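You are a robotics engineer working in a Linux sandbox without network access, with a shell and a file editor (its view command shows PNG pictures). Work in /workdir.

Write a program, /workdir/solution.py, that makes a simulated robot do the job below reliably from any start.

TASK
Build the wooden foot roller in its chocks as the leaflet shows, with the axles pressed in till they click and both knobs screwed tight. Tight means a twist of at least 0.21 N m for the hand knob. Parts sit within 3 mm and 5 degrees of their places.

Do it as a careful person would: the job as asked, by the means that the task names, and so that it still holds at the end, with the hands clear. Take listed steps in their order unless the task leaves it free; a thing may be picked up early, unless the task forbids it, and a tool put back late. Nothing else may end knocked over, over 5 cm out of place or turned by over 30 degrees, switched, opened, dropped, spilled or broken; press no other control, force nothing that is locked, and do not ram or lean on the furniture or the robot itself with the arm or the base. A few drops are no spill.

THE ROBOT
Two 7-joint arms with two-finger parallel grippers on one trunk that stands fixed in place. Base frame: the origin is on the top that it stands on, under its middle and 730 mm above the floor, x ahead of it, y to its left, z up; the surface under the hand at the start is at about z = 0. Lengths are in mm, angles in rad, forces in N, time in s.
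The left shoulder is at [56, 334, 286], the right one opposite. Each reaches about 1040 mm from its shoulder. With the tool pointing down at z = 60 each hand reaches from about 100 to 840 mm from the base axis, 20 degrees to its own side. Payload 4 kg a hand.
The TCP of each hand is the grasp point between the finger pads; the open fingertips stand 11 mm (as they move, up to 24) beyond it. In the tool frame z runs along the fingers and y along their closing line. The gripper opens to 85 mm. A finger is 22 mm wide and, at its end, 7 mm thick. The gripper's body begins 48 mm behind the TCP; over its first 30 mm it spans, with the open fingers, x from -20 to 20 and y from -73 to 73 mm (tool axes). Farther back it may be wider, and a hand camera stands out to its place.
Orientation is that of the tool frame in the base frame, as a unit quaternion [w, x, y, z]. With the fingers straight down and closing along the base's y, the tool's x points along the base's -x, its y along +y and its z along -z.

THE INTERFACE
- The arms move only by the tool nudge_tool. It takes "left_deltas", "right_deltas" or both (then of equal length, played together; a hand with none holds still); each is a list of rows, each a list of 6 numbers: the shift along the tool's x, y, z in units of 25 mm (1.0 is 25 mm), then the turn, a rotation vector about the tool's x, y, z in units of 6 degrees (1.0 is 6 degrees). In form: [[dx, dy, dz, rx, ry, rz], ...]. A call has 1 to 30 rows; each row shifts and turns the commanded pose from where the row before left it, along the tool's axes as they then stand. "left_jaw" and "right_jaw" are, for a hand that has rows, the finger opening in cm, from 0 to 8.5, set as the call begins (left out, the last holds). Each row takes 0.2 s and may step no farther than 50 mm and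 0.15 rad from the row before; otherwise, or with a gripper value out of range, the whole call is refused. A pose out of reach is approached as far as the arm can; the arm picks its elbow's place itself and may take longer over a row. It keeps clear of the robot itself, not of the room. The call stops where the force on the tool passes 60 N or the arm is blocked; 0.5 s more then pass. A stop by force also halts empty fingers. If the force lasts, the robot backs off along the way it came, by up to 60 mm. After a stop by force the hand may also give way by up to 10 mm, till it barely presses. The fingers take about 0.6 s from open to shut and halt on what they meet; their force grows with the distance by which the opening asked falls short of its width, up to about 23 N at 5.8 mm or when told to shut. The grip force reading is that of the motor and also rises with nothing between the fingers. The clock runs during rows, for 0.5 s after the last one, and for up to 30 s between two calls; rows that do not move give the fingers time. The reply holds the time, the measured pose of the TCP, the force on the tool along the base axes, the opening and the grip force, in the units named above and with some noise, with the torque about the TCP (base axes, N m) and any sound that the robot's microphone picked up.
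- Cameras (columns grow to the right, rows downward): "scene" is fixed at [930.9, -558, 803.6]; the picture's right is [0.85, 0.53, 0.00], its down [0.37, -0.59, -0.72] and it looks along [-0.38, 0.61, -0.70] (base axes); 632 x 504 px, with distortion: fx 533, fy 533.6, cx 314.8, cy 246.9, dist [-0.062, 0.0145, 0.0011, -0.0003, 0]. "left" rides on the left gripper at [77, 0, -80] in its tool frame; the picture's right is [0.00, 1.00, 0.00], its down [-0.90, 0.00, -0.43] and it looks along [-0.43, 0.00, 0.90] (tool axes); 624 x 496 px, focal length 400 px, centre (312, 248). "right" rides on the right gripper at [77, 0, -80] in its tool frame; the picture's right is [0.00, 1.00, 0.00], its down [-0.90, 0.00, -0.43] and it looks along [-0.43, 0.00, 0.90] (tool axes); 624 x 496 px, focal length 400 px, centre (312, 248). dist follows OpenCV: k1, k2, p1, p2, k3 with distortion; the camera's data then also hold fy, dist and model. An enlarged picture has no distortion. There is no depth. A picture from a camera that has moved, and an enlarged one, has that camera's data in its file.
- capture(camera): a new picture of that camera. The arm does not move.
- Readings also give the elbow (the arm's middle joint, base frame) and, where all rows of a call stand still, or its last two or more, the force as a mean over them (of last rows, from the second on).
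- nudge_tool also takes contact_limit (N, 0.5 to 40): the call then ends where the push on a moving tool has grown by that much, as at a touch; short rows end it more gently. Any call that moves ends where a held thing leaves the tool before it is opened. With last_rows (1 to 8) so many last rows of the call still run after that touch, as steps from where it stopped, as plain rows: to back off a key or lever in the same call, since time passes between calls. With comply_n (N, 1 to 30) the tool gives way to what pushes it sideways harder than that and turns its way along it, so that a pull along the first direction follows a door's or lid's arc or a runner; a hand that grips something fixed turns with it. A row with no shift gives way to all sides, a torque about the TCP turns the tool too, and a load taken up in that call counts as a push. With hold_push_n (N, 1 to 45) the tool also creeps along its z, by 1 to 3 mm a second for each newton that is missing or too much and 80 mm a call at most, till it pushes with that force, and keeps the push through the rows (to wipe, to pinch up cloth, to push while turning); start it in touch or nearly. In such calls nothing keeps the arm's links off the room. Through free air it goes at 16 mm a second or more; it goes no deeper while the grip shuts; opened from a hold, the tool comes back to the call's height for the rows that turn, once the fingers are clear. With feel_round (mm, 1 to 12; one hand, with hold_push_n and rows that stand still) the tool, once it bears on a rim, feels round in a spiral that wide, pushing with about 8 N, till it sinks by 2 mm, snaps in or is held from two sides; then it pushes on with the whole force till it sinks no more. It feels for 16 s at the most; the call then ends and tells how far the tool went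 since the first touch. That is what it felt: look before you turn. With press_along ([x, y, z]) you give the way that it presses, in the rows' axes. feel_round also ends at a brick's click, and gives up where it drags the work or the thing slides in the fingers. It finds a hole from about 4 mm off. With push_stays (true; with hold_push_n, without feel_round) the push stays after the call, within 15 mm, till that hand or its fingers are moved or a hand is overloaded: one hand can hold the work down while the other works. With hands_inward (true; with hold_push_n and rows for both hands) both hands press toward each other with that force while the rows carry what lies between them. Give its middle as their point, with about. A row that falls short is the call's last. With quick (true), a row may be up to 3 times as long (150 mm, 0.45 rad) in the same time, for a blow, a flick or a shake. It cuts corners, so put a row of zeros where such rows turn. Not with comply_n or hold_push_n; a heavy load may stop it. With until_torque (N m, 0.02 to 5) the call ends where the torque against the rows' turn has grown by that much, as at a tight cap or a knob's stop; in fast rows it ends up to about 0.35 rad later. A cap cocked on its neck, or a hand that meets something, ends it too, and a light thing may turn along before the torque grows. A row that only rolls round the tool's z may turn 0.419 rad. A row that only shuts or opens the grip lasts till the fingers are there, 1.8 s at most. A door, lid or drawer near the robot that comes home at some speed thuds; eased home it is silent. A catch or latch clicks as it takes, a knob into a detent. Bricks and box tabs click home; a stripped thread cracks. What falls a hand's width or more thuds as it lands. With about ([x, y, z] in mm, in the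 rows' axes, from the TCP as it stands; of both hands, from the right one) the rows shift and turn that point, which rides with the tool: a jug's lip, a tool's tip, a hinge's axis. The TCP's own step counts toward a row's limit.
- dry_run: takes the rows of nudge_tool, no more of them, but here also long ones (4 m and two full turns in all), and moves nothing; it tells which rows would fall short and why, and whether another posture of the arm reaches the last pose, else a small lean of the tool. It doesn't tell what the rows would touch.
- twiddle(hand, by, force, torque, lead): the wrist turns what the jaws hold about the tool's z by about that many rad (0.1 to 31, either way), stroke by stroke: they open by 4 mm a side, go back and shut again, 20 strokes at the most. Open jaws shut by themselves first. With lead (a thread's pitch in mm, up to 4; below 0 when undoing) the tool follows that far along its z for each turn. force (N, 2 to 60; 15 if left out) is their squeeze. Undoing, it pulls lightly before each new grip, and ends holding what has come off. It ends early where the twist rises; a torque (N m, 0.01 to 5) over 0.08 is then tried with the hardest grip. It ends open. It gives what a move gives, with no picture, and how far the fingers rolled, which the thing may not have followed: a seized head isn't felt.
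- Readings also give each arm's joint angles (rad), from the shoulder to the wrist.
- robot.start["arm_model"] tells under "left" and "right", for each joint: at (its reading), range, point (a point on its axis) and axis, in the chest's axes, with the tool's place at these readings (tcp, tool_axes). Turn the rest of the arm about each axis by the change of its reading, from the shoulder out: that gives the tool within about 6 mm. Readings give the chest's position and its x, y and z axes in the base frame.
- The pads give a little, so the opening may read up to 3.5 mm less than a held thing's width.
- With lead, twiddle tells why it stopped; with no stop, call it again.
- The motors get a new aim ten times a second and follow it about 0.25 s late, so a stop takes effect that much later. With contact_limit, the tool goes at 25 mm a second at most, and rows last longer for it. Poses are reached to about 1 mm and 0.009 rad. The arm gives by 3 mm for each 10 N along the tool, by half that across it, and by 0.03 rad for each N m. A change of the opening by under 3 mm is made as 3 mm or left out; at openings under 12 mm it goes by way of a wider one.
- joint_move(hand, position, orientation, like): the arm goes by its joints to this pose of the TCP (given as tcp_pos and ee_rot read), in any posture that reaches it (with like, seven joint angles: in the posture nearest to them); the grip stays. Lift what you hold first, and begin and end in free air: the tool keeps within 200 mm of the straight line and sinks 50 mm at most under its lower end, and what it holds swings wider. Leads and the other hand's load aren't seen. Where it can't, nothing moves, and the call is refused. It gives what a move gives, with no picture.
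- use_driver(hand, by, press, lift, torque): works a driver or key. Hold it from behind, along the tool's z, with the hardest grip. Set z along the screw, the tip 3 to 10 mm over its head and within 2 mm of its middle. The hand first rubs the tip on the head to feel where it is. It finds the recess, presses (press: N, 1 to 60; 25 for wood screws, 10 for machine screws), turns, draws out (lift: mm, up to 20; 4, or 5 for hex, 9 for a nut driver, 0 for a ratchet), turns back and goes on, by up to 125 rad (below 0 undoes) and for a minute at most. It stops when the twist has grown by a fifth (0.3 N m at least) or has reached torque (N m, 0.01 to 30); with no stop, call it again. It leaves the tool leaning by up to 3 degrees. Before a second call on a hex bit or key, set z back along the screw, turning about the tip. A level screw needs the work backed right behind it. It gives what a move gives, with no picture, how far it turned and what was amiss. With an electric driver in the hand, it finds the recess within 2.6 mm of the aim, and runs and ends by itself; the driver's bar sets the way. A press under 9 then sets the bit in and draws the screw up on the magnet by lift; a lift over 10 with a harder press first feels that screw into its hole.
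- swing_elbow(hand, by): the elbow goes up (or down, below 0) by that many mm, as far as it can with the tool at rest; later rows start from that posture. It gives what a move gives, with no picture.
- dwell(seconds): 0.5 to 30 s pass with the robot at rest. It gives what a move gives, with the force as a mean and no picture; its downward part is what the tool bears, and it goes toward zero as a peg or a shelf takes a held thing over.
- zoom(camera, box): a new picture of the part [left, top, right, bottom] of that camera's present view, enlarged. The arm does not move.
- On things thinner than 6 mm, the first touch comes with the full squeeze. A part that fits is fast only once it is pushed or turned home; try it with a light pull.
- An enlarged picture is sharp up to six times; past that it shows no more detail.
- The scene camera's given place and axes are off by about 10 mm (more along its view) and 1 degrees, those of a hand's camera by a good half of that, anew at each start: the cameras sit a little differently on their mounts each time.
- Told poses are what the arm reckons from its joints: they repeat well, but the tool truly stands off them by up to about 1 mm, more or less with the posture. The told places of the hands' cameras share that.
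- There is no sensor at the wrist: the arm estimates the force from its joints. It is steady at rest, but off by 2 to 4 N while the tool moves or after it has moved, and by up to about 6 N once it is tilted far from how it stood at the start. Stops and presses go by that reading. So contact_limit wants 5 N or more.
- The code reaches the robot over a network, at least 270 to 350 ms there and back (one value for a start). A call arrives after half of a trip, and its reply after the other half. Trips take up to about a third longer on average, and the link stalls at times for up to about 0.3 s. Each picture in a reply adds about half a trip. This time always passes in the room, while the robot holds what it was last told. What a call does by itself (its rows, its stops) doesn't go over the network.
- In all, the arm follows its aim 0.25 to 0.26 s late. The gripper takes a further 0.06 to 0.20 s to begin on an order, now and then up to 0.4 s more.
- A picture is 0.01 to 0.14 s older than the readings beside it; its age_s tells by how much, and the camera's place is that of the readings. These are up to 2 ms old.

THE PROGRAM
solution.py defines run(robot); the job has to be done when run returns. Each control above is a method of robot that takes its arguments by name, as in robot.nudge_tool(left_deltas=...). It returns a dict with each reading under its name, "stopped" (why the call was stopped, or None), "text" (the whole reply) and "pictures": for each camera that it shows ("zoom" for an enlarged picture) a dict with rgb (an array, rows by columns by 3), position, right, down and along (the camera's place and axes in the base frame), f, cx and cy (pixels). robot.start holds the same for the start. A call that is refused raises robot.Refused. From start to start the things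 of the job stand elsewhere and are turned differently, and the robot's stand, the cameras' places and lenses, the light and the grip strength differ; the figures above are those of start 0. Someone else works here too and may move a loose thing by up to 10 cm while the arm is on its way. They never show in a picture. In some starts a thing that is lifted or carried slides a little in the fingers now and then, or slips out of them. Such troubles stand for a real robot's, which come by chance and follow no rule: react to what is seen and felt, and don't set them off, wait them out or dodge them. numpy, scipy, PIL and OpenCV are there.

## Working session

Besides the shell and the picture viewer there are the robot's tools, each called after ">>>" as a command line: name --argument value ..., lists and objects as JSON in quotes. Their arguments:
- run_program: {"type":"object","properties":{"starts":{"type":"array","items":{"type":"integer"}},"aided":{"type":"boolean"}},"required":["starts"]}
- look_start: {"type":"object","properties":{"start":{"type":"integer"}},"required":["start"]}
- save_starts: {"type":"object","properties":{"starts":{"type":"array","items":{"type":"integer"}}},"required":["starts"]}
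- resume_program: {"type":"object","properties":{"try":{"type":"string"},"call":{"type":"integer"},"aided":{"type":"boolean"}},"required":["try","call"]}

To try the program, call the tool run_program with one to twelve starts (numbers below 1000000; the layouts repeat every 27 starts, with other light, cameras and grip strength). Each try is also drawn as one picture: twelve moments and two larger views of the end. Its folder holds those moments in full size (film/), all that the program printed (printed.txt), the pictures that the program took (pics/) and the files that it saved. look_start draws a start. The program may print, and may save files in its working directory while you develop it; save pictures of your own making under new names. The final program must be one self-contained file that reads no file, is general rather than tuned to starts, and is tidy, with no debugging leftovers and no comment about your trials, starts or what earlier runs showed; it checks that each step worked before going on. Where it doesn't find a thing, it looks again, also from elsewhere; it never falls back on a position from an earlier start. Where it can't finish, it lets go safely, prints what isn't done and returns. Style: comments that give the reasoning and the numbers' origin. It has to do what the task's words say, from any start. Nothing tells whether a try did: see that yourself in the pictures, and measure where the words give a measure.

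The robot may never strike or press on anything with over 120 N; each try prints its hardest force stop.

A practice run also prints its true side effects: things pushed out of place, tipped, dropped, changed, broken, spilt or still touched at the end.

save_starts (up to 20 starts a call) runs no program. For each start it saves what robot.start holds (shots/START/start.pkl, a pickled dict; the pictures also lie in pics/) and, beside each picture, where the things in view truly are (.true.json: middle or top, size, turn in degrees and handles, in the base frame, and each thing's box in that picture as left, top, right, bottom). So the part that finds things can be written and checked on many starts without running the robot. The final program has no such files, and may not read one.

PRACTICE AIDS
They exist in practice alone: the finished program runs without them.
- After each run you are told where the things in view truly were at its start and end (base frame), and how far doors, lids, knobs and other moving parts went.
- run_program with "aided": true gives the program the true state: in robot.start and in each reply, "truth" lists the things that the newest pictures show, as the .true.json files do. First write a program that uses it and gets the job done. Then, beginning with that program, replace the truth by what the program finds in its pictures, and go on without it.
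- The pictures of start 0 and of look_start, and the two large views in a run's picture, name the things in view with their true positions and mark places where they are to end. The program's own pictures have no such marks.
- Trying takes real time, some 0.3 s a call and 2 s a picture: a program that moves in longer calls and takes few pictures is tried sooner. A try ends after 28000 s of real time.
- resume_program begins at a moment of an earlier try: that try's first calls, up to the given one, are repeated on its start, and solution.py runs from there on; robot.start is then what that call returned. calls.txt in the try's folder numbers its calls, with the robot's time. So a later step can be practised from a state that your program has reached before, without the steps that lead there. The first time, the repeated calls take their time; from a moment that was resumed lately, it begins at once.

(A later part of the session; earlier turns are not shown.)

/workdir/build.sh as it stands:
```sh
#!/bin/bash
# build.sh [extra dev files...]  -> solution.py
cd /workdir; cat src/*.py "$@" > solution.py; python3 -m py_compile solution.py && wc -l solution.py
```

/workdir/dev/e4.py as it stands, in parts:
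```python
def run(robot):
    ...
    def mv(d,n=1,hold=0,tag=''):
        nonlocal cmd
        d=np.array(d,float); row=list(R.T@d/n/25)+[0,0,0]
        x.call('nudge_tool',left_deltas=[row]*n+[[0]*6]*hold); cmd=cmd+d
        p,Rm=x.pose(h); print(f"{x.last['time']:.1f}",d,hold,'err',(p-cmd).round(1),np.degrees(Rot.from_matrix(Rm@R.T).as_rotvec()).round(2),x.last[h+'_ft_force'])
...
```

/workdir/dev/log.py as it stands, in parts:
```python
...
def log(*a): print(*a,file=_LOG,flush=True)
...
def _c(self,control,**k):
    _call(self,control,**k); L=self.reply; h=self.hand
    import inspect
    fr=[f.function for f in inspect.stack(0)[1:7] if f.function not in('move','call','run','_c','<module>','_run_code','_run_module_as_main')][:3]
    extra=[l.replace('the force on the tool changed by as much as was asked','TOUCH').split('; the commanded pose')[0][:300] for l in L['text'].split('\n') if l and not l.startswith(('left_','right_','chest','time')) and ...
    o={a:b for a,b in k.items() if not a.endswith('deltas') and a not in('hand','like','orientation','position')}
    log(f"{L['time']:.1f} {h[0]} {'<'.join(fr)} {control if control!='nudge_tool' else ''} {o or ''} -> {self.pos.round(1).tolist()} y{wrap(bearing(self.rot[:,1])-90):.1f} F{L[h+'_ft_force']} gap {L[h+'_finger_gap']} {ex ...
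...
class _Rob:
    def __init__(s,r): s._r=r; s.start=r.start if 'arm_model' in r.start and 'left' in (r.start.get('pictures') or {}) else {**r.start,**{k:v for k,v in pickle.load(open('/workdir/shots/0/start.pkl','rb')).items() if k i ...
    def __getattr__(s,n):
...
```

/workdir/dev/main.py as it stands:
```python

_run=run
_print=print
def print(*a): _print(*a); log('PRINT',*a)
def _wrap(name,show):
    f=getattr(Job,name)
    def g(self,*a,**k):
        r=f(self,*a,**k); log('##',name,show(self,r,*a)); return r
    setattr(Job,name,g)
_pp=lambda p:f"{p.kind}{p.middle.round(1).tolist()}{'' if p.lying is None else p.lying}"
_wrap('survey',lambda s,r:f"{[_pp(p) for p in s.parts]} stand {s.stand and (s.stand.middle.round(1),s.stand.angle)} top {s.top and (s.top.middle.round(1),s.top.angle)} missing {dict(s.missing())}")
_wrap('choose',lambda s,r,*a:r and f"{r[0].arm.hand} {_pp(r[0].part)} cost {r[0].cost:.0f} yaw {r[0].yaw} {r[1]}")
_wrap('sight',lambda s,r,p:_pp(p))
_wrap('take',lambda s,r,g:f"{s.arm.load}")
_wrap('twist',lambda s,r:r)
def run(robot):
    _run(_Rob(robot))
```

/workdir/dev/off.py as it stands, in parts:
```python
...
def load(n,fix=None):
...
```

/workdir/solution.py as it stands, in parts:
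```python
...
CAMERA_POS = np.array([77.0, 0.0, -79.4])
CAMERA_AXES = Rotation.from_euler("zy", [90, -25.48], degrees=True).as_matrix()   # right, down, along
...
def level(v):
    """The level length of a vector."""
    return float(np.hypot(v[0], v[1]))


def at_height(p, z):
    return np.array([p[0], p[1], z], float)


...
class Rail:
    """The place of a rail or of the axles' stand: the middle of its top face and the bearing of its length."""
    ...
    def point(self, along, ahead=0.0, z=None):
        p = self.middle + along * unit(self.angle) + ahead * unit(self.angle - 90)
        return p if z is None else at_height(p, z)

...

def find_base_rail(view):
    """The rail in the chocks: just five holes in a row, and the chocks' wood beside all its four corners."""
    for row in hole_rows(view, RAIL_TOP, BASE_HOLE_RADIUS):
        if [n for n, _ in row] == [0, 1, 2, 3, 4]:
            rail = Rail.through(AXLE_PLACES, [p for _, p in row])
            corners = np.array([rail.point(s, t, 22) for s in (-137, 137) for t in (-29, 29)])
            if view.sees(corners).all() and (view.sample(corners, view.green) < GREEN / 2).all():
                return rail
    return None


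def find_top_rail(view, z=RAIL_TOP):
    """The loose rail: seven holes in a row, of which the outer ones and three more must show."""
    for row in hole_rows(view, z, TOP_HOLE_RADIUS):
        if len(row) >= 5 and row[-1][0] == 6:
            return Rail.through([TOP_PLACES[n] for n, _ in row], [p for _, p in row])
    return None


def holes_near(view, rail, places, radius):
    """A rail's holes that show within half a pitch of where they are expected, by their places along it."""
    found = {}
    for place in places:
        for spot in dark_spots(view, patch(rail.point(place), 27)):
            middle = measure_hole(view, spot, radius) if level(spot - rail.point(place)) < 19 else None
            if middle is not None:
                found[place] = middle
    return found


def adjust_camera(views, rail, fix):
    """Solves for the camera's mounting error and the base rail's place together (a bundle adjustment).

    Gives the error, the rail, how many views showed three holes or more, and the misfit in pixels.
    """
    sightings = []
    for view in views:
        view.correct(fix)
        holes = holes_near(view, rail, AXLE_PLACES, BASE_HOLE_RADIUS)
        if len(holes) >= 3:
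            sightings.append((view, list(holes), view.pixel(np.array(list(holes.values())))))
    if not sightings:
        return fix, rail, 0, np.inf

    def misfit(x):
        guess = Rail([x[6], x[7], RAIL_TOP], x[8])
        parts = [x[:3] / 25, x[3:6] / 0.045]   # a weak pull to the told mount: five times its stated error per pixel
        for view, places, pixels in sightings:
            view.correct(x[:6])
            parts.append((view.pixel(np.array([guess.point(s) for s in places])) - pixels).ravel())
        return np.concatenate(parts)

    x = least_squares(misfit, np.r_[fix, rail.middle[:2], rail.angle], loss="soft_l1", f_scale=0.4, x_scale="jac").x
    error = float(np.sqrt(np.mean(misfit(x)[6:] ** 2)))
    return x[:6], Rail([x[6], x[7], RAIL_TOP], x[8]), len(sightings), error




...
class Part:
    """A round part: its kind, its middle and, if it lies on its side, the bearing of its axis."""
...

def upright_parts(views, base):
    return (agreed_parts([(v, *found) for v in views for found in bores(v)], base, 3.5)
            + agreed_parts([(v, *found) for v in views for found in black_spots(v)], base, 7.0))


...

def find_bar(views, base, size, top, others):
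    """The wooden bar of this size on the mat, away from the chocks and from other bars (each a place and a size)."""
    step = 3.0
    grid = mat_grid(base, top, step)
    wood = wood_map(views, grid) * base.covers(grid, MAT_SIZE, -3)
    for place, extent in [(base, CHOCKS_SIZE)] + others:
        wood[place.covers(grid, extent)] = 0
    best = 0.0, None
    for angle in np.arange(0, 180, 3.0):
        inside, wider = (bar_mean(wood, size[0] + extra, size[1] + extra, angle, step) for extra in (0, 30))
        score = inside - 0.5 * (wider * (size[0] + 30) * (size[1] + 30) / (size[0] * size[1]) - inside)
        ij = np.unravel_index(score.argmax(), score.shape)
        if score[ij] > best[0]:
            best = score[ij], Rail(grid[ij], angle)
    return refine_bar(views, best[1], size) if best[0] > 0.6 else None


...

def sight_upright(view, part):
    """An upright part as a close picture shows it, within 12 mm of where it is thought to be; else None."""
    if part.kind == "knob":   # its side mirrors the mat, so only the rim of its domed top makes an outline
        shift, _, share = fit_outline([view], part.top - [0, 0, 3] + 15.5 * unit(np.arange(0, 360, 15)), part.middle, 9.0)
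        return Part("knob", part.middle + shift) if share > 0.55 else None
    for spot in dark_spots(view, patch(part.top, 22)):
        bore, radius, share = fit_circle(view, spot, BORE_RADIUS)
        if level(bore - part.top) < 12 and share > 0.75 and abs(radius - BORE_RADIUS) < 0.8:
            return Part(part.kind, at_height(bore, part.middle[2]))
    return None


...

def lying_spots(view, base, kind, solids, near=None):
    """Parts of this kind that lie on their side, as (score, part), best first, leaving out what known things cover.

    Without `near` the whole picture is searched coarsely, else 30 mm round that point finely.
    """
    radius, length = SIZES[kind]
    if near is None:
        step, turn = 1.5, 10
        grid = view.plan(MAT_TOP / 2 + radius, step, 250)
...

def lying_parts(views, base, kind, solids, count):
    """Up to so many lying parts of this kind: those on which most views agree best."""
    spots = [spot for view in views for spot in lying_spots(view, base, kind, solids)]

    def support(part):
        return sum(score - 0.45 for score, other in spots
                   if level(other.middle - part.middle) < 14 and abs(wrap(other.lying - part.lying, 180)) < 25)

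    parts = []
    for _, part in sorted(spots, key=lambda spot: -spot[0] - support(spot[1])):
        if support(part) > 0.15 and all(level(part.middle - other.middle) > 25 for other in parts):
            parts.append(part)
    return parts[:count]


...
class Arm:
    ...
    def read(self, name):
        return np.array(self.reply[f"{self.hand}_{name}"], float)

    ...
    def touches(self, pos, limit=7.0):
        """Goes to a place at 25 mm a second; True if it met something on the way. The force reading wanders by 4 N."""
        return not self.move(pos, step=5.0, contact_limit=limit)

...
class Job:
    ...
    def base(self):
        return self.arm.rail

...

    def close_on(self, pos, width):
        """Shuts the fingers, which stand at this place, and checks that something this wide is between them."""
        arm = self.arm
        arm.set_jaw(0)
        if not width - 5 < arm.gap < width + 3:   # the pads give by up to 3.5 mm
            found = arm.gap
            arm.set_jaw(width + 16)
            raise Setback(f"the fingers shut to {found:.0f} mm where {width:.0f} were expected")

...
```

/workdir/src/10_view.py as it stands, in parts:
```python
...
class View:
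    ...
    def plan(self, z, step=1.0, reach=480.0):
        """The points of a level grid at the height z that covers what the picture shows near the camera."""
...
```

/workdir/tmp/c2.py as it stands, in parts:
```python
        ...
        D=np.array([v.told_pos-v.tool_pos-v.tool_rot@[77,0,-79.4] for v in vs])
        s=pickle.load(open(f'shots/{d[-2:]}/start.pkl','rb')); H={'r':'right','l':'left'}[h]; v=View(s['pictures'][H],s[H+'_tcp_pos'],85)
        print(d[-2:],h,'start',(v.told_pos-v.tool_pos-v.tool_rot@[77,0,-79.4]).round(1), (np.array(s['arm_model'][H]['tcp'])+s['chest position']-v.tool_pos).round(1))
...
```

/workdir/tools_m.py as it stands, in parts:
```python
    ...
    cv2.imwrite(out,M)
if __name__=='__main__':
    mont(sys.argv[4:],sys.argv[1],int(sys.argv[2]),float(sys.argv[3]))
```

>>> run_program --starts '[27,36,33]' --aided true

```text
start 27: the program crashed; ended at 1 s after 1 calls; force stops 0; side effects: none; picture: runs/013_start27/film.png
truly, at the start (base frame, mm): ribbed roller middle [728.0, 7.0, 15.0], turned 90.0 degrees; studded roller middle [518.0, 242.0, 35.0], turned 92.0 degrees; waisted roller middle [577.0, 250.0, 35.0], turned -141.0 degrees; studded roller middle [381.0, -176.0, 35.0], turned 10.0 degrees; ribbed roller middle [526.0, 414.0, 35.0], turned -9.0 degrees; studded roller middle [597.0, -18.0, 35.0], turned -131.0 degrees; ribbed roller middle [601.0, -298.0, 35.0], turned -178.0 degrees; waisted roller middle [340.0, -270.0, 15.0], turned 90.0 degrees; ribbed roller middle [628.0, 245.0, 35.0], turned 90.0 degrees; studded roller middle [610.0, 372.0, 35.0], turned 137.0 degrees; spacer middle [633.0, -95.0, 59.0], turned 90.0 degrees; spacer middle [633.0, 145.0, 59.0], turned 90.0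 degrees; side rail with holes middle [423.0, 25.0, 20.0], turned 90.0 degrees; axle middle [438.0, -365.0, 76.0], turned 90.0 degrees; axle middle [438.0, -320.0, 76.0], turned 90.0 degrees; axle middle [438.0, -275.0, 76.0], turned 90.0 degrees
truly, at the end (base frame, mm): ribbed roller middle [728.0, 7.0, 15.0], turned 90.0 degrees; studded roller middle [518.0, 242.0, 35.0], turned 92.0 degrees; waisted roller middle [577.0, 250.0, 35.0], turned -141.0 degrees; studded roller middle [381.0, -176.0, 35.0], turned 10.0 degrees; ribbed roller middle [526.0, 414.0, 35.0], turned -9.0 degrees; studded roller middle [597.0, -18.0, 35.0], turned -131.0 degrees; ribbed roller middle [601.0, -298.0, 35.0], turned -178.0 degrees; waisted roller middle [340.0, -270.0, 15.0], turned 90.0 degrees; ribbed roller middle [628.0, 245.0, 35.0], turned 90.0 degrees; studded roller middle [610.0, 372.0, 35.0], turned 137.0 degrees; spacer middle [633.0, -95.0, 59.0], turned 90.0 degrees; spacer middle [633.0, 145.0, 59.0], turned 90.0 degrees; side rail with holes middle [423.0, 25.0, 20.0], turned 90.0 degrees; axle middle [438.0, -365.0, 76.0], turned 90.0 degrees; axle middle [438.0, -320.0, 76.0], turned 90.0 degrees; axle middle [438.0, -275.0, 76.0], turned 90.0 degrees
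Traceback (most recent call last):
  File "solution.py", line 1429, in run
    _run(_Rob(robot))
    ~~~~^^^^^^^^^^^^^
  File "solution.py", line 1360, in run
    job.run()
    ~~~~~~~^^
  File "solution.py", line 992, in run
    arm.go_home()
    ~~~~~~~~~~~^^
  File "solution.py", line 845, in go_home
    self.rise(max(self.aim[2], 400), loaded=True)
    ~~~~~~~~~^^^^^^^^^^^^^^^^^^^^^^^^^^^^^^^^^^^^
  File "solution.py", line 827, in rise
    self.move(at_height(self.aim, z), **options)
    ~~~~~~~~~^^^^^^^^^^^^^^^^^^^^^^^^^^^^^^^^^^^
  File "solution.py", line 803, in move
    self.call("nudge_tool", **{f"{self.hand}_deltas": rows[first:first + 30]}, **options)
    ~~~~~~~~~^^^^^^^^^^^^^^^^^^^^^^^^^^^^^^^^^^^^^^^^^^^^^^^^^^^^^^^^^^^^^^^^^^^^^^^^^^^^
  File "solution.py", line 1382, in _c
    log(f"{L['time']:.1f} {h[0]} {'<'.join(fr)} {control if control!='nudge_tool' else ''} {o or ''} -> {self.pos.round(1).tolist()} y{wrap(bearing(self.rot[:,1])-90):.1f} F{L[h+'_ft_force']} gap {L[h+'_finger_gap']} {extra or ''}")
    ~~~^^^^^^^^^^^^^^^^^^^^^^^^^^^^^^^^^^^^^^^^^^^^^^^^^^^^^^^^^^^^^^^^^^^^^^^^^^^^^^^^^^^^^^^^^^^^^^^^^^^^^^^^^^^^^^^^^^^^^^^^^^^^^^^^^^^^^^^^^^^^^^^^^^^^^^^^^^^^^^^^^^^^^^^^^^^^^^^^^^^^^^^^^^^^^^^^^^^^^^^^^^^^^^^^^^^^^^^^^^^^^^^^^
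  File "solution.py", line 1374, in log
    def log(*a): print(*a,file=_LOG,flush=True)
                 ~~~~~^^^^^^^^^^^^^^^^^^^^^^^^^
TypeError: print() got an unexpected keyword argument 'file'

start 36: the program crashed; ended at 1 s after 1 calls; force stops 0; side effects: none; picture: runs/013_start36/film.png
truly, at the start (base frame, mm): ribbed roller middle [681.0, -262.0, 35.0], turned -4.0 degrees; studded roller middle [620.0, 411.0, 35.0], turned -65.0 degrees; waisted roller middle [504.0, 243.0, 35.0], turned 168.0 degrees; studded roller middle [393.0, -262.0, 35.0], turned -16.0 degrees; ribbed roller middle [495.0, 403.0, 35.0], turned 143.0 degrees; studded roller middle [667.0, -187.0, 35.0], turned 126.0 degrees; ribbed roller middle [472.0, -278.0, 35.0], turned 5.0 degrees; waisted roller middle [682.0, -28.0, 35.0], turned 132.0 degrees; ribbed roller middle [438.0, 279.0, 35.0], turned -57.0 degrees; studded roller middle [577.0, 237.0, 35.0], turned -83.0 degrees; spacer middle [633.0, -95.0, 59.0], turned 90.0 degrees; spacer middle [633.0, 145.0, 59.0], turned 90.0 degrees; side rail with holes middle [447.0, 59.0, 20.0], turned -89.0 degrees; axle middle [438.0, -365.0, 76.0], turned 90.0 degrees; axle middle [438.0, -320.0, 76.0], turned 90.0 degrees; axle middle [438.0, -275.0, 76.0], turned 90.0 degrees
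truly, at the end (base frame, mm): ribbed roller middle [681.0, -262.0, 35.0], turned -4.0 degrees; studded roller middle [620.0, 411.0, 35.0], turned -65.0 degrees; waisted roller middle [504.0, 243.0, 35.0], turned 168.0 degrees; studded roller middle [393.0, -262.0, 35.0], turned -16.0 degrees; ribbed roller middle [495.0, 403.0, 35.0], turned 143.0 degrees; studded roller middle [667.0, -187.0, 35.0], turned 126.0 degrees; ribbed roller middle [472.0, -278.0, 35.0], turned 5.0 degrees; waisted roller middle [682.0, -28.0, 35.0], turned 132.0 degrees; ribbed roller middle [438.0, 279.0, 35.0], turned -57.0 degrees; studded roller middle [577.0, 237.0, 35.0], turned -83.0 degrees; spacer middle [633.0, -95.0, 59.0], turned 90.0 degrees; spacer middle [633.0, 145.0, 59.0], turned 90.0 degrees; side rail with holes middle [447.0, 59.0, 20.0], turned -89.0 degrees; axle middle [438.0, -365.0, 76.0], turned 90.0 degrees; axle middle [438.0, -320.0, 76.0], turned 90.0 degrees; axle middle [438.0, -275.0, 76.0], turned 90.0 degrees
Traceback (most recent call last):
  File "solution.py", line 1429, in run
    _run(_Rob(robot))
    ~~~~^^^^^^^^^^^^^
  File "solution.py", line 1360, in run
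    job.run()
    ~~~~~~~^^
  File "solution.py", line 992, in run
    arm.go_home()
    ~~~~~~~~~~~^^
  File "solution.py", line 845, in go_home
    self.rise(max(self.aim[2], 400), loaded=True)
    ~~~~~~~~~^^^^^^^^^^^^^^^^^^^^^^^^^^^^^^^^^^^^
  File "solution.py", line 827, in rise
    self.move(at_height(self.aim, z), **options)
    ~~~~~~~~~^^^^^^^^^^^^^^^^^^^^^^^^^^^^^^^^^^^
  File "solution.py", line 803, in move
    self.call("nudge_tool", **{f"{self.hand}_deltas": rows[first:first + 30]}, **options)
    ~~~~~~~~~^^^^^^^^^^^^^^^^^^^^^^^^^^^^^^^^^^^^^^^^^^^^^^^^^^^^^^^^^^^^^^^^^^^^^^^^^^^^
  File "solution.py", line 1382, in _c
    log(f"{L['time']:.1f} {h[0]} {'<'.join(fr)} {control if control!='nudge_tool' else ''} {o or ''} -> {self.pos.round(1).tolist()} y{wrap(bearing(self.rot[:,1])-90):.1f} F{L[h+'_ft_force']} gap {L[h+'_finger_gap']} {extra or ''}")
    ~~~^^^^^^^^^^^^^^^^^^^^^^^^^^^^^^^^^^^^^^^^^^^^^^^^^^^^^^^^^^^^^^^^^^^^^^^^^^^^^^^^^^^^^^^^^^^^^^^^^^^^^^^^^^^^^^^^^^^^^^^^^^^^^^^^^^^^^^^^^^^^^^^^^^^^^^^^^^^^^^^^^^^^^^^^^^^^^^^^^^^^^^^^^^^^^^^^^^^^^^^^^^^^^^^^^^^^^^^^^^^^^^^^^
  File "solution.py", line 1374, in log
    def log(*a): print(*a,file=_LOG,flush=True)
                 ~~~~~^^^^^^^^^^^^^^^^^^^^^^^^^
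TypeError: print() got an unexpected keyword argument 'file'

start 33: the program crashed; ended at 1 s after 1 calls; force stops 0; side effects: none; picture: runs/013_start33/film.png
truly, at the start (base frame, mm): ribbed roller middle [381.0, -264.0, 35.0], turned 101.0 degrees; studded roller middle [611.0, 178.0, 35.0], turned -169.0 degrees; waisted roller middle [515.0, 154.0, 35.0], turned 131.0 degrees; studded roller middle [511.0, -436.0, 35.0], turned -75.0 degrees; ribbed roller middle [501.0, 290.0, 35.0], turned -109.0 degrees; studded roller middle [588.0, -393.0, 35.0], turned -59.0 degrees; ribbed roller middle [335.0, -276.0, 15.0], turned -96.0 degrees; waisted roller middle [570.0, -281.0, 35.0], turned 26.0 degrees; ribbed roller middle [615.0, 313.0, 35.0], turned 17.0 degrees; studded roller middle [605.0, 124.0, 35.0], turned 70.0 degrees; spacer middle [633.0, -195.0, 59.0], turned 90.0 degrees; spacer middle [633.0, 45.0, 59.0], turned 90.0 degrees; side rail with holes middle [445.0, -45.0, 20.0], turned -92.0 degrees; axle middle [438.0, -465.0, 76.0], turned 90.0 degrees; axle middle [438.0, -420.0, 76.0], turned 90.0 degrees; axle middle [438.0, -375.0, 76.0], turned 90.0 degrees
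truly, at the end (base frame, mm): ribbed roller middle [381.0, -264.0, 35.0], turned 101.0 degrees; studded roller middle [611.0, 178.0, 35.0], turned -169.0 degrees; waisted roller middle [515.0, 154.0, 35.0], turned 131.0 degrees; studded roller middle [511.0, -436.0, 35.0], turned -75.0 degrees; ribbed roller middle [501.0, 290.0, 35.0], turned -109.0 degrees; studded roller middle [588.0, -393.0, 35.0], turned -59.0 degrees; ribbed roller middle [335.0, -276.0, 15.0], turned -96.0 degrees; waisted roller middle [570.0, -281.0, 35.0], turned 26.0 degrees; ribbed roller middle [615.0, 313.0, 35.0], turned 17.0 degrees; studded roller middle [605.0, 124.0, 35.0], turned 70.0 degrees; spacer middle [633.0, -195.0, 59.0], turned 90.0 degrees; spacer middle [633.0, 45.0, 59.0], turned 90.0 degrees; side rail with holes middle [445.0, -45.0, 20.0], turned -92.0 degrees; axle middle [438.0, -465.0, 76.0], turned 90.0 degrees; axle middle [438.0, -420.0, 76.0], turned 90.0 degrees; axle middle [438.0, -375.0, 76.0], turned 90.0 degrees
Traceback (most recent call last):
  File "solution.py", line 1429, in run
    _run(_Rob(robot))
    ~~~~^^^^^^^^^^^^^
  File "solution.py", line 1360, in run
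    job.run()
    ~~~~~~~^^
  File "solution.py", line 992, in run
    arm.go_home()
    ~~~~~~~~~~~^^
  File "solution.py", line 845, in go_home
    self.rise(max(self.aim[2], 400), loaded=True)
    ~~~~~~~~~^^^^^^^^^^^^^^^^^^^^^^^^^^^^^^^^^^^^
  File "solution.py", line 827, in rise
    self.move(at_height(self.aim, z), **options)
    ~~~~~~~~~^^^^^^^^^^^^^^^^^^^^^^^^^^^^^^^^^^^
  File "solution.py", line 803, in move
    self.call("nudge_tool", **{f"{self.hand}_deltas": rows[first:first + 30]}, **options)
    ~~~~~~~~~^^^^^^^^^^^^^^^^^^^^^^^^^^^^^^^^^^^^^^^^^^^^^^^^^^^^^^^^^^^^^^^^^^^^^^^^^^^^
  File "solution.py", line 1382, in _c
    log(f"{L['time']:.1f} {h[0]} {'<'.join(fr)} {control if control!='nudge_tool' else ''} {o or ''} -> {self.pos.round(1).tolist()} y{wrap(bearing(self.rot[:,1])-90):.1f} F{L[h+'_ft_force']} gap {L[h+'_finger_gap']} {extra or ''}")
    ~~~^^^^^^^^^^^^^^^^^^^^^^^^^^^^^^^^^^^^^^^^^^^^^^^^^^^^^^^^^^^^^^^^^^^^^^^^^^^^^^^^^^^^^^^^^^^^^^^^^^^^^^^^^^^^^^^^^^^^^^^^^^^^^^^^^^^^^^^^^^^^^^^^^^^^^^^^^^^^^^^^^^^^^^^^^^^^^^^^^^^^^^^^^^^^^^^^^^^^^^^^^^^^^^^^^^^^^^^^^^^^^^^^^
  File "solution.py", line 1374, in log
    def log(*a): print(*a,file=_LOG,flush=True)
                 ~~~~~^^^^^^^^^^^^^^^^^^^^^^^^^
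TypeError: print() got an unexpected keyword argument 'file'
```

```bash
cd /workdir && sed -i 's/^def log(\*a): print(\*a,file=_LOG,flush=True)/def log(*a): _LOG.write(" ".join(map(str,a))+"\\n"); _LOG.flush()/' dev/log.py && cat > dev/mock.py <<'EOF'
# control-flow test of solution.py with a kinematic mock and stored pictures (vision results patched)
import sys,os,pickle,json,numpy as np,tempfile
from scipy.spatial.transform import Rotation as Ro
n=int(sys.argv[1]) if len(sys.argv)>1 else 0
os.chdir(tempfile.mkdtemp()); G={'__name__':'sol'}; exec(compile(open('/workdir/solution.py').read(),'solution.py','exec'),G); globals().update({k:v for k,v in G.items() if not k.startswith('__')})
th={}
for c in ['scene','left','right']:
    for t in json.load(open(f'/workdir/shots/{n}/pics/000_{c}.true.json'))['things']: th[(t['name'],tuple(t['centre']))]=t
T=list(th.values()); sp=[t['centre'] for t in T if t['name']=='spacer']; base=Rail([sp[0][0]-100,np.mean(sp,0)[1],28],90)
tr=[t for t in T if 'holes' in t['name']][0]; rng=np.random.default_rng(int(sys.argv[2]) if len(sys.argv)>2 else 0); P=float(sys.argv[3]) if len(sys.argv)>3 else 0
class M:
    class Refused(Exception): pass
    def __init__(s):
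        s.start=pickle.load(open(f'/workdir/shots/{n}/start.pkl','rb')); s.st={k:v for k,v in s.start.items() if k not in('pictures','arm_model')}; s.n=0
    def rep(s,**k): s.n+=1; return {**s.st,'text':'heard: snap rose to the torque every row is in reach','stopped':None,'pictures':{},**k}
    def nudge_tool(s,**k):
        h='left' if 'left_deltas' in k else 'right'; p=np.array(s.st[h+'_tcp_pos'],float); R=Ro.from_quat(np.roll(s.st[h+'_ee_rot'],-1)); assert 1<=len(k[h+'_deltas'])<=30
        for r in k[h+'_deltas']:
            r=np.array(r); assert np.linalg.norm(r[:3])<=2 and np.linalg.norm(r[3:])*6<=8.59,r
            p+=R.apply(r[:3]*25); R=R*Ro.from_rotvec(r[3:]*6,degrees=True)
        s.st[h+'_tcp_pos']=p.tolist(); s.st[h+'_ee_rot']=np.roll(R.as_quat(),1).tolist(); s.st[h+'_moment']=[0,0,0.5*np.any(np.array(k[h+'_deltas'])[:,5])]
        if h+'_jaw' in k:
            assert 0<=k[h+'_jaw']<=8.5; f=sys._getframe(); w=0
            while f:
                if f.f_code.co_name=='close_on': w=f.f_locals['width']
                f=f.f_back
            s.st[h+'_finger_gap']=k[h+'_jaw']*10 or w
        if 'contact_limit' in k and rng.random()<P: return s.rep(stopped='x',text='as much as was asked')
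        return s.rep()
    def joint_move(s,hand,position,orientation,like): s.st[hand+'_tcp_pos']=position; s.st[hand+'_ee_rot']=orientation; return s.rep()
    def dry_run(s,**k): assert len(list(k.values())[0])<=30; return s.rep()
    def twiddle(s,**k): return s.rep()
    def dwell(s,**k): return s.rep()
    def capture(s,camera):
        R=Ro.from_quat(np.roll(s.st[camera+'_ee_rot'],-1)).as_matrix(); A=R@CAMERA_AXES
        return s.rep(pictures={camera:{**s.start['pictures'][camera],'position':np.array(s.st[camera+'_tcp_pos'])+R@CAMERA_POS,'right':A[:,0],'down':A[:,1],'along':A[:,2]}})
def job():
    f=sys._getframe()
    while not isinstance(f.f_locals.get('self'),Job): f=f.f_back
    return f.f_locals['self']
def both(name,f):
    o=G[name]
    def g(*a,**k):
        if rng.random()<0.1: o(*a,**k)
        return f(*a,**k)
    G[name]=g
first=[Part(t['name'].split()[0],t['centre'],t['yaw']+90 if t['tilt']>45 else None) for t in T if 'roller' in t['name'] or t['name']=='spacer']+[Part('knob',base.point(350,-90,24)),Part('knob',base.point(400,130,24))]
def now():
    j=job(); L[:]=[p for p in j.parts if p.kind!='axle']+[p for p in L if p.lying is not None and p not in j.parts and not j.parts] if seen[0] else first; seen[0]=1; return L
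L=[]; seen=[0]; hold={}
def up(v,b,*a):
    j=job(); ps=[p for p in j.parts if p.kind!='axle']+[p for p in hold.get('ly',[]) if not hold.get('given')] if seen[0] else first
    seen[0]=1; hold['ly']=[p for p in ps if p.lying is not None]; hold['given']=False; return [p for p in ps if p.lying is None]
def ly(v,b,kind,*a): hold['given']=True; return [p for p in hold['ly'] if p.kind==kind]
both('upright_parts',up); both('lying_parts',ly)
both('find_base_rail',lambda v:base); both('adjust_camera',lambda v,r,f:(f,r,6,.1))
both('find_bar',lambda v,b,size,top,o:(job().top or Rail(at_height(tr['centre'],28),tr['yaw'])) if top==28 else Rail(base.point(-300,-95,36),90))
both('refine_bar',lambda v,b,s:b); both('sight_upright',lambda v,p:p if rng.random()>P/4 else None); both('find_top_rail',lambda v:job().top)
both('lying_spots',lambda v,b,k,s,near=None:[(1,p) for p in job().parts if near is not None and level(p.middle-near)<1])
both('holes_near',lambda v,r,pl,rad:{p:r.point(p) for p in pl} if len(pl)>1 or job().arm.load else {})
m=M(); G['run'](m); print(m.n,'calls',os.getcwd())
EOF
./build.sh dev/log.py dev/main.py && for a in "0" "9" "22 1 0.15"; do timeout 280 python3 dev/mock.py $a 2>&1 | tail -8; done
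```

```text
1429 solution.py
The foot roller is built.
441 calls /tmp/tmppadvv2i1
The foot roller is built.
374 calls /tmp/tmpxeko2ldi
Setback: the studded part is not where it was seen.
Setback: the ribbed part is not where it was seen.
The foot roller is built.
457 calls /tmp/tmpfretgboe
```

>>> run_program --starts '[27,36,33]' --aided true

```text
start 27: the program ran to its end; ended at 1373 s after 529 calls; force stops 0; side effects: none; picture: runs/014_start27/film.png
truly, at the start (base frame, mm): ribbed roller middle [728.0, 7.0, 15.0], turned 90.0 degrees; studded roller middle [518.0, 242.0, 35.0], turned 92.0 degrees; waisted roller middle [577.0, 250.0, 35.0], turned -141.0 degrees; studded roller middle [381.0, -176.0, 35.0], turned 10.0 degrees; ribbed roller middle [526.0, 414.0, 35.0], turned -9.0 degrees; studded roller middle [597.0, -18.0, 35.0], turned -131.0 degrees; ribbed roller middle [601.0, -298.0, 35.0], turned -178.0 degrees; waisted roller middle [340.0, -270.0, 15.0], turned 90.0 degrees; ribbed roller middle [628.0, 245.0, 35.0], turned 90.0 degrees; studded roller middle [610.0, 372.0, 35.0], turned 137.0 degrees; spacer middle [633.0, -95.0, 59.0], turned 90.0 degrees; spacer middle [633.0, 145.0, 59.0], turned 90.0 degrees; side rail with holes middle [423.0, 25.0, 20.0], turned 90.0 degrees; axle middle [438.0, -365.0, 76.0], turned 90.0 degrees; axle middle [438.0, -320.0, 76.0], turned 90.0 degrees; axle middle [438.0, -275.0, 76.0], turned 90.0 degrees
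truly, at the end (base frame, mm): ribbed roller middle [533.0, -15.0, 97.0], turned 63.0 degrees; studded roller middle [534.0, 106.0, 97.0], turned 128.0 degrees; waisted roller middle [533.0, 26.0, 51.0], turned 166.0 degrees; studded roller middle [533.0, -55.0, 97.0], turned -53.0 degrees; ribbed roller middle [534.0, 105.0, 51.0], turned -18.0 degrees; studded roller middle [533.0, -15.0, 51.0], turned -72.0 degrees; ribbed roller middle [533.0, -55.0, 51.0], turned -177.0 degrees; waisted roller middle [533.0, 24.0, 97.0], turned 89.0 degrees; ribbed roller middle [534.0, 65.0, 97.0], turned 100.0 degrees; studded roller middle [534.0, 65.0, 51.0], turned 128.0 degrees; spacer middle [533.0, -97.0, 75.0], turned 90.0 degrees; spacer middle [534.0, 148.0, 75.0], turned 89.0 degrees; side rail with holes middle [533.0, 25.0, 130.0], turned 90.0 degrees; hand knob middle [534.0, 147.0, 150.0], turned 66.0 degrees; hand knob middle [533.0, -97.0, 150.0], turned 48.0 degrees; small yellow t-shirt middle [243.0, -379.0, 28.0], its own corners (two of the hem, then the upper outer ends) [[306.0, -397.0, 2.0], [277.0, -310.0, 2.0], [247.0, -283.0, 1.0], [287.0, -461.0, 1.0]], the middle of its top edge [143.0, -358.0, 2.0], 20% lying open
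Setback: there is no room to take the waisted part.
The foot roller is built.

start 36: the program ran to its end; ended at 1514 s after 904 calls; force stops 0; side effects: none; picture: runs/014_start36/film.png
truly, at the start (base frame, mm): ribbed roller middle [681.0, -262.0, 35.0], turned -4.0 degrees; studded roller middle [620.0, 411.0, 35.0], turned -65.0 degrees; waisted roller middle [504.0, 243.0, 35.0], turned 168.0 degrees; studded roller middle [393.0, -262.0, 35.0], turned -16.0 degrees; ribbed roller middle [495.0, 403.0, 35.0], turned 143.0 degrees; studded roller middle [667.0, -187.0, 35.0], turned 126.0 degrees; ribbed roller middle [472.0, -278.0, 35.0], turned 5.0 degrees; waisted roller middle [682.0, -28.0, 35.0], turned 132.0 degrees; ribbed roller middle [438.0, 279.0, 35.0], turned -57.0 degrees; studded roller middle [577.0, 237.0, 35.0], turned -83.0 degrees; spacer middle [633.0, -95.0, 59.0], turned 90.0 degrees; spacer middle [633.0, 145.0, 59.0], turned 90.0 degrees; side rail with holes middle [447.0, 59.0, 20.0], turned -89.0 degrees; axle middle [438.0, -365.0, 76.0], turned 90.0 degrees; axle middle [438.0, -320.0, 76.0], turned 90.0 degrees; axle middle [438.0, -275.0, 76.0], turned 90.0 degrees
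truly, at the end (base frame, mm): ribbed roller middle [681.0, -262.0, 35.0], turned -4.0 degrees; studded roller middle [620.0, 411.0, 35.0], turned -65.0 degrees; waisted roller middle [504.0, 243.0, 35.0], turned 168.0 degrees; studded roller middle [393.0, -262.0, 35.0], turned -16.0 degrees; ribbed roller middle [495.0, 403.0, 35.0], turned 143.0 degrees; studded roller middle [667.0, -187.0, 35.0], turned 126.0 degrees; ribbed roller middle [472.0, -278.0, 35.0], turned 5.0 degrees; waisted roller middle [682.0, -28.0, 35.0], turned 132.0 degrees; ribbed roller middle [438.0, 279.0, 35.0], turned -57.0 degrees; studded roller middle [577.0, 237.0, 35.0], turned -83.0 degrees; spacer middle [633.0, -95.0, 59.0], turned 90.0 degrees; spacer middle [633.0, 145.0, 59.0], turned 90.0 degrees; side rail with holes middle [447.0, 59.0, 20.0], turned -89.0 degrees; axle middle [533.0, -56.0, 76.0], turned 89.0 degrees; axle middle [533.0, -16.0, 76.0], turned 83.0 degrees; axle middle [451.0, 7.0, 32.0], turned -48.0 degrees
Setback: a part slipped out of the right hand.
Setback: parts are missing: 1 axle.
Setback: parts are missing: 1 axle.
Setback: parts are missing: 1 axle.
Setback: parts are missing: 1 axle.
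Setback: parts are missing: 1 axle.
Setback: parts are missing: 1 axle.
Setback: parts are missing: 1 axle.
Setback: parts are missing: 1 axle.
Setback: parts are missing: 1 axle.
Setback: parts are missing: 1 axle.
Setback: parts are missing: 1 axle.
Setback: parts are missing: 1 axle.
Not finished, as too many setbacks. Not done: axles, lower rollers, upper rollers, spacers, top rail, knobs.

start 33: the program ran to its end; ended at 1500 s after 565 calls; force stops 0; side effects: none; picture: runs/014_start33/film.png
truly, at the start (base frame, mm): ribbed roller middle [381.0, -264.0, 35.0], turned 101.0 degrees; studded roller middle [611.0, 178.0, 35.0], turned -169.0 degrees; waisted roller middle [515.0, 154.0, 35.0], turned 131.0 degrees; studded roller middle [511.0, -436.0, 35.0], turned -75.0 degrees; ribbed roller middle [501.0, 290.0, 35.0], turned -109.0 degrees; studded roller middle [588.0, -393.0, 35.0], turned -59.0 degrees; ribbed roller middle [335.0, -276.0, 15.0], turned -96.0 degrees; waisted roller middle [570.0, -281.0, 35.0], turned 26.0 degrees; ribbed roller middle [615.0, 313.0, 35.0], turned 17.0 degrees; studded roller middle [605.0, 124.0, 35.0], turned 70.0 degrees; spacer middle [633.0, -195.0, 59.0], turned 90.0 degrees; spacer middle [633.0, 45.0, 59.0], turned 90.0 degrees; side rail with holes middle [445.0, -45.0, 20.0], turned -92.0 degrees; axle middle [438.0, -465.0, 76.0], turned 90.0 degrees; axle middle [438.0, -420.0, 76.0], turned 90.0 degrees; axle middle [438.0, -375.0, 76.0], turned 90.0 degrees
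truly, at the end (base frame, mm): ribbed roller middle [533.0, -155.0, 51.0], turned 45.0 degrees; studded roller middle [534.0, -36.0, 51.0], turned -163.0 degrees; waisted roller middle [533.0, -75.0, 97.0], turned 161.0 degrees; studded roller middle [533.0, -116.0, 51.0], turned -77.0 degrees; ribbed roller middle [534.0, -36.0, 97.0], turned -55.0 degrees; studded roller middle [533.0, -155.0, 97.0], turned -56.0 degrees; ribbed roller middle [533.0, -115.0, 97.0], turned 54.0 degrees; waisted roller middle [533.0, -75.0, 51.0], turned 50.0 degrees; ribbed roller middle [533.0, 4.0, 51.0], turned 19.0 degrees; studded roller middle [533.0, 4.0, 97.0], turned 54.0 degrees; spacer middle [533.0, -198.0, 75.0], turned 90.0 degrees; spacer middle [533.0, 47.0, 75.0], turned 90.0 degrees; side rail with holes middle [533.0, -75.0, 130.0], turned -90.0 degrees; hand knob middle [532.0, -198.0, 150.0], turned 135.0 degrees; hand knob middle [533.0, 46.0, 150.0], turned -41.0 degrees; small yellow t-shirt middle [243.0, -479.0, 28.0], its own corners (two of the hem, then the upper outer ends) [[306.0, -497.0, 2.0], [277.0, -410.0, 2.0], [247.0, -383.0, 1.0], [287.0, -561.0, 1.0]], the middle of its top edge [143.0, -458.0, 2.0], 20% lying open
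Setback: the studded part is not where it was seen.
The foot roller is built.
```

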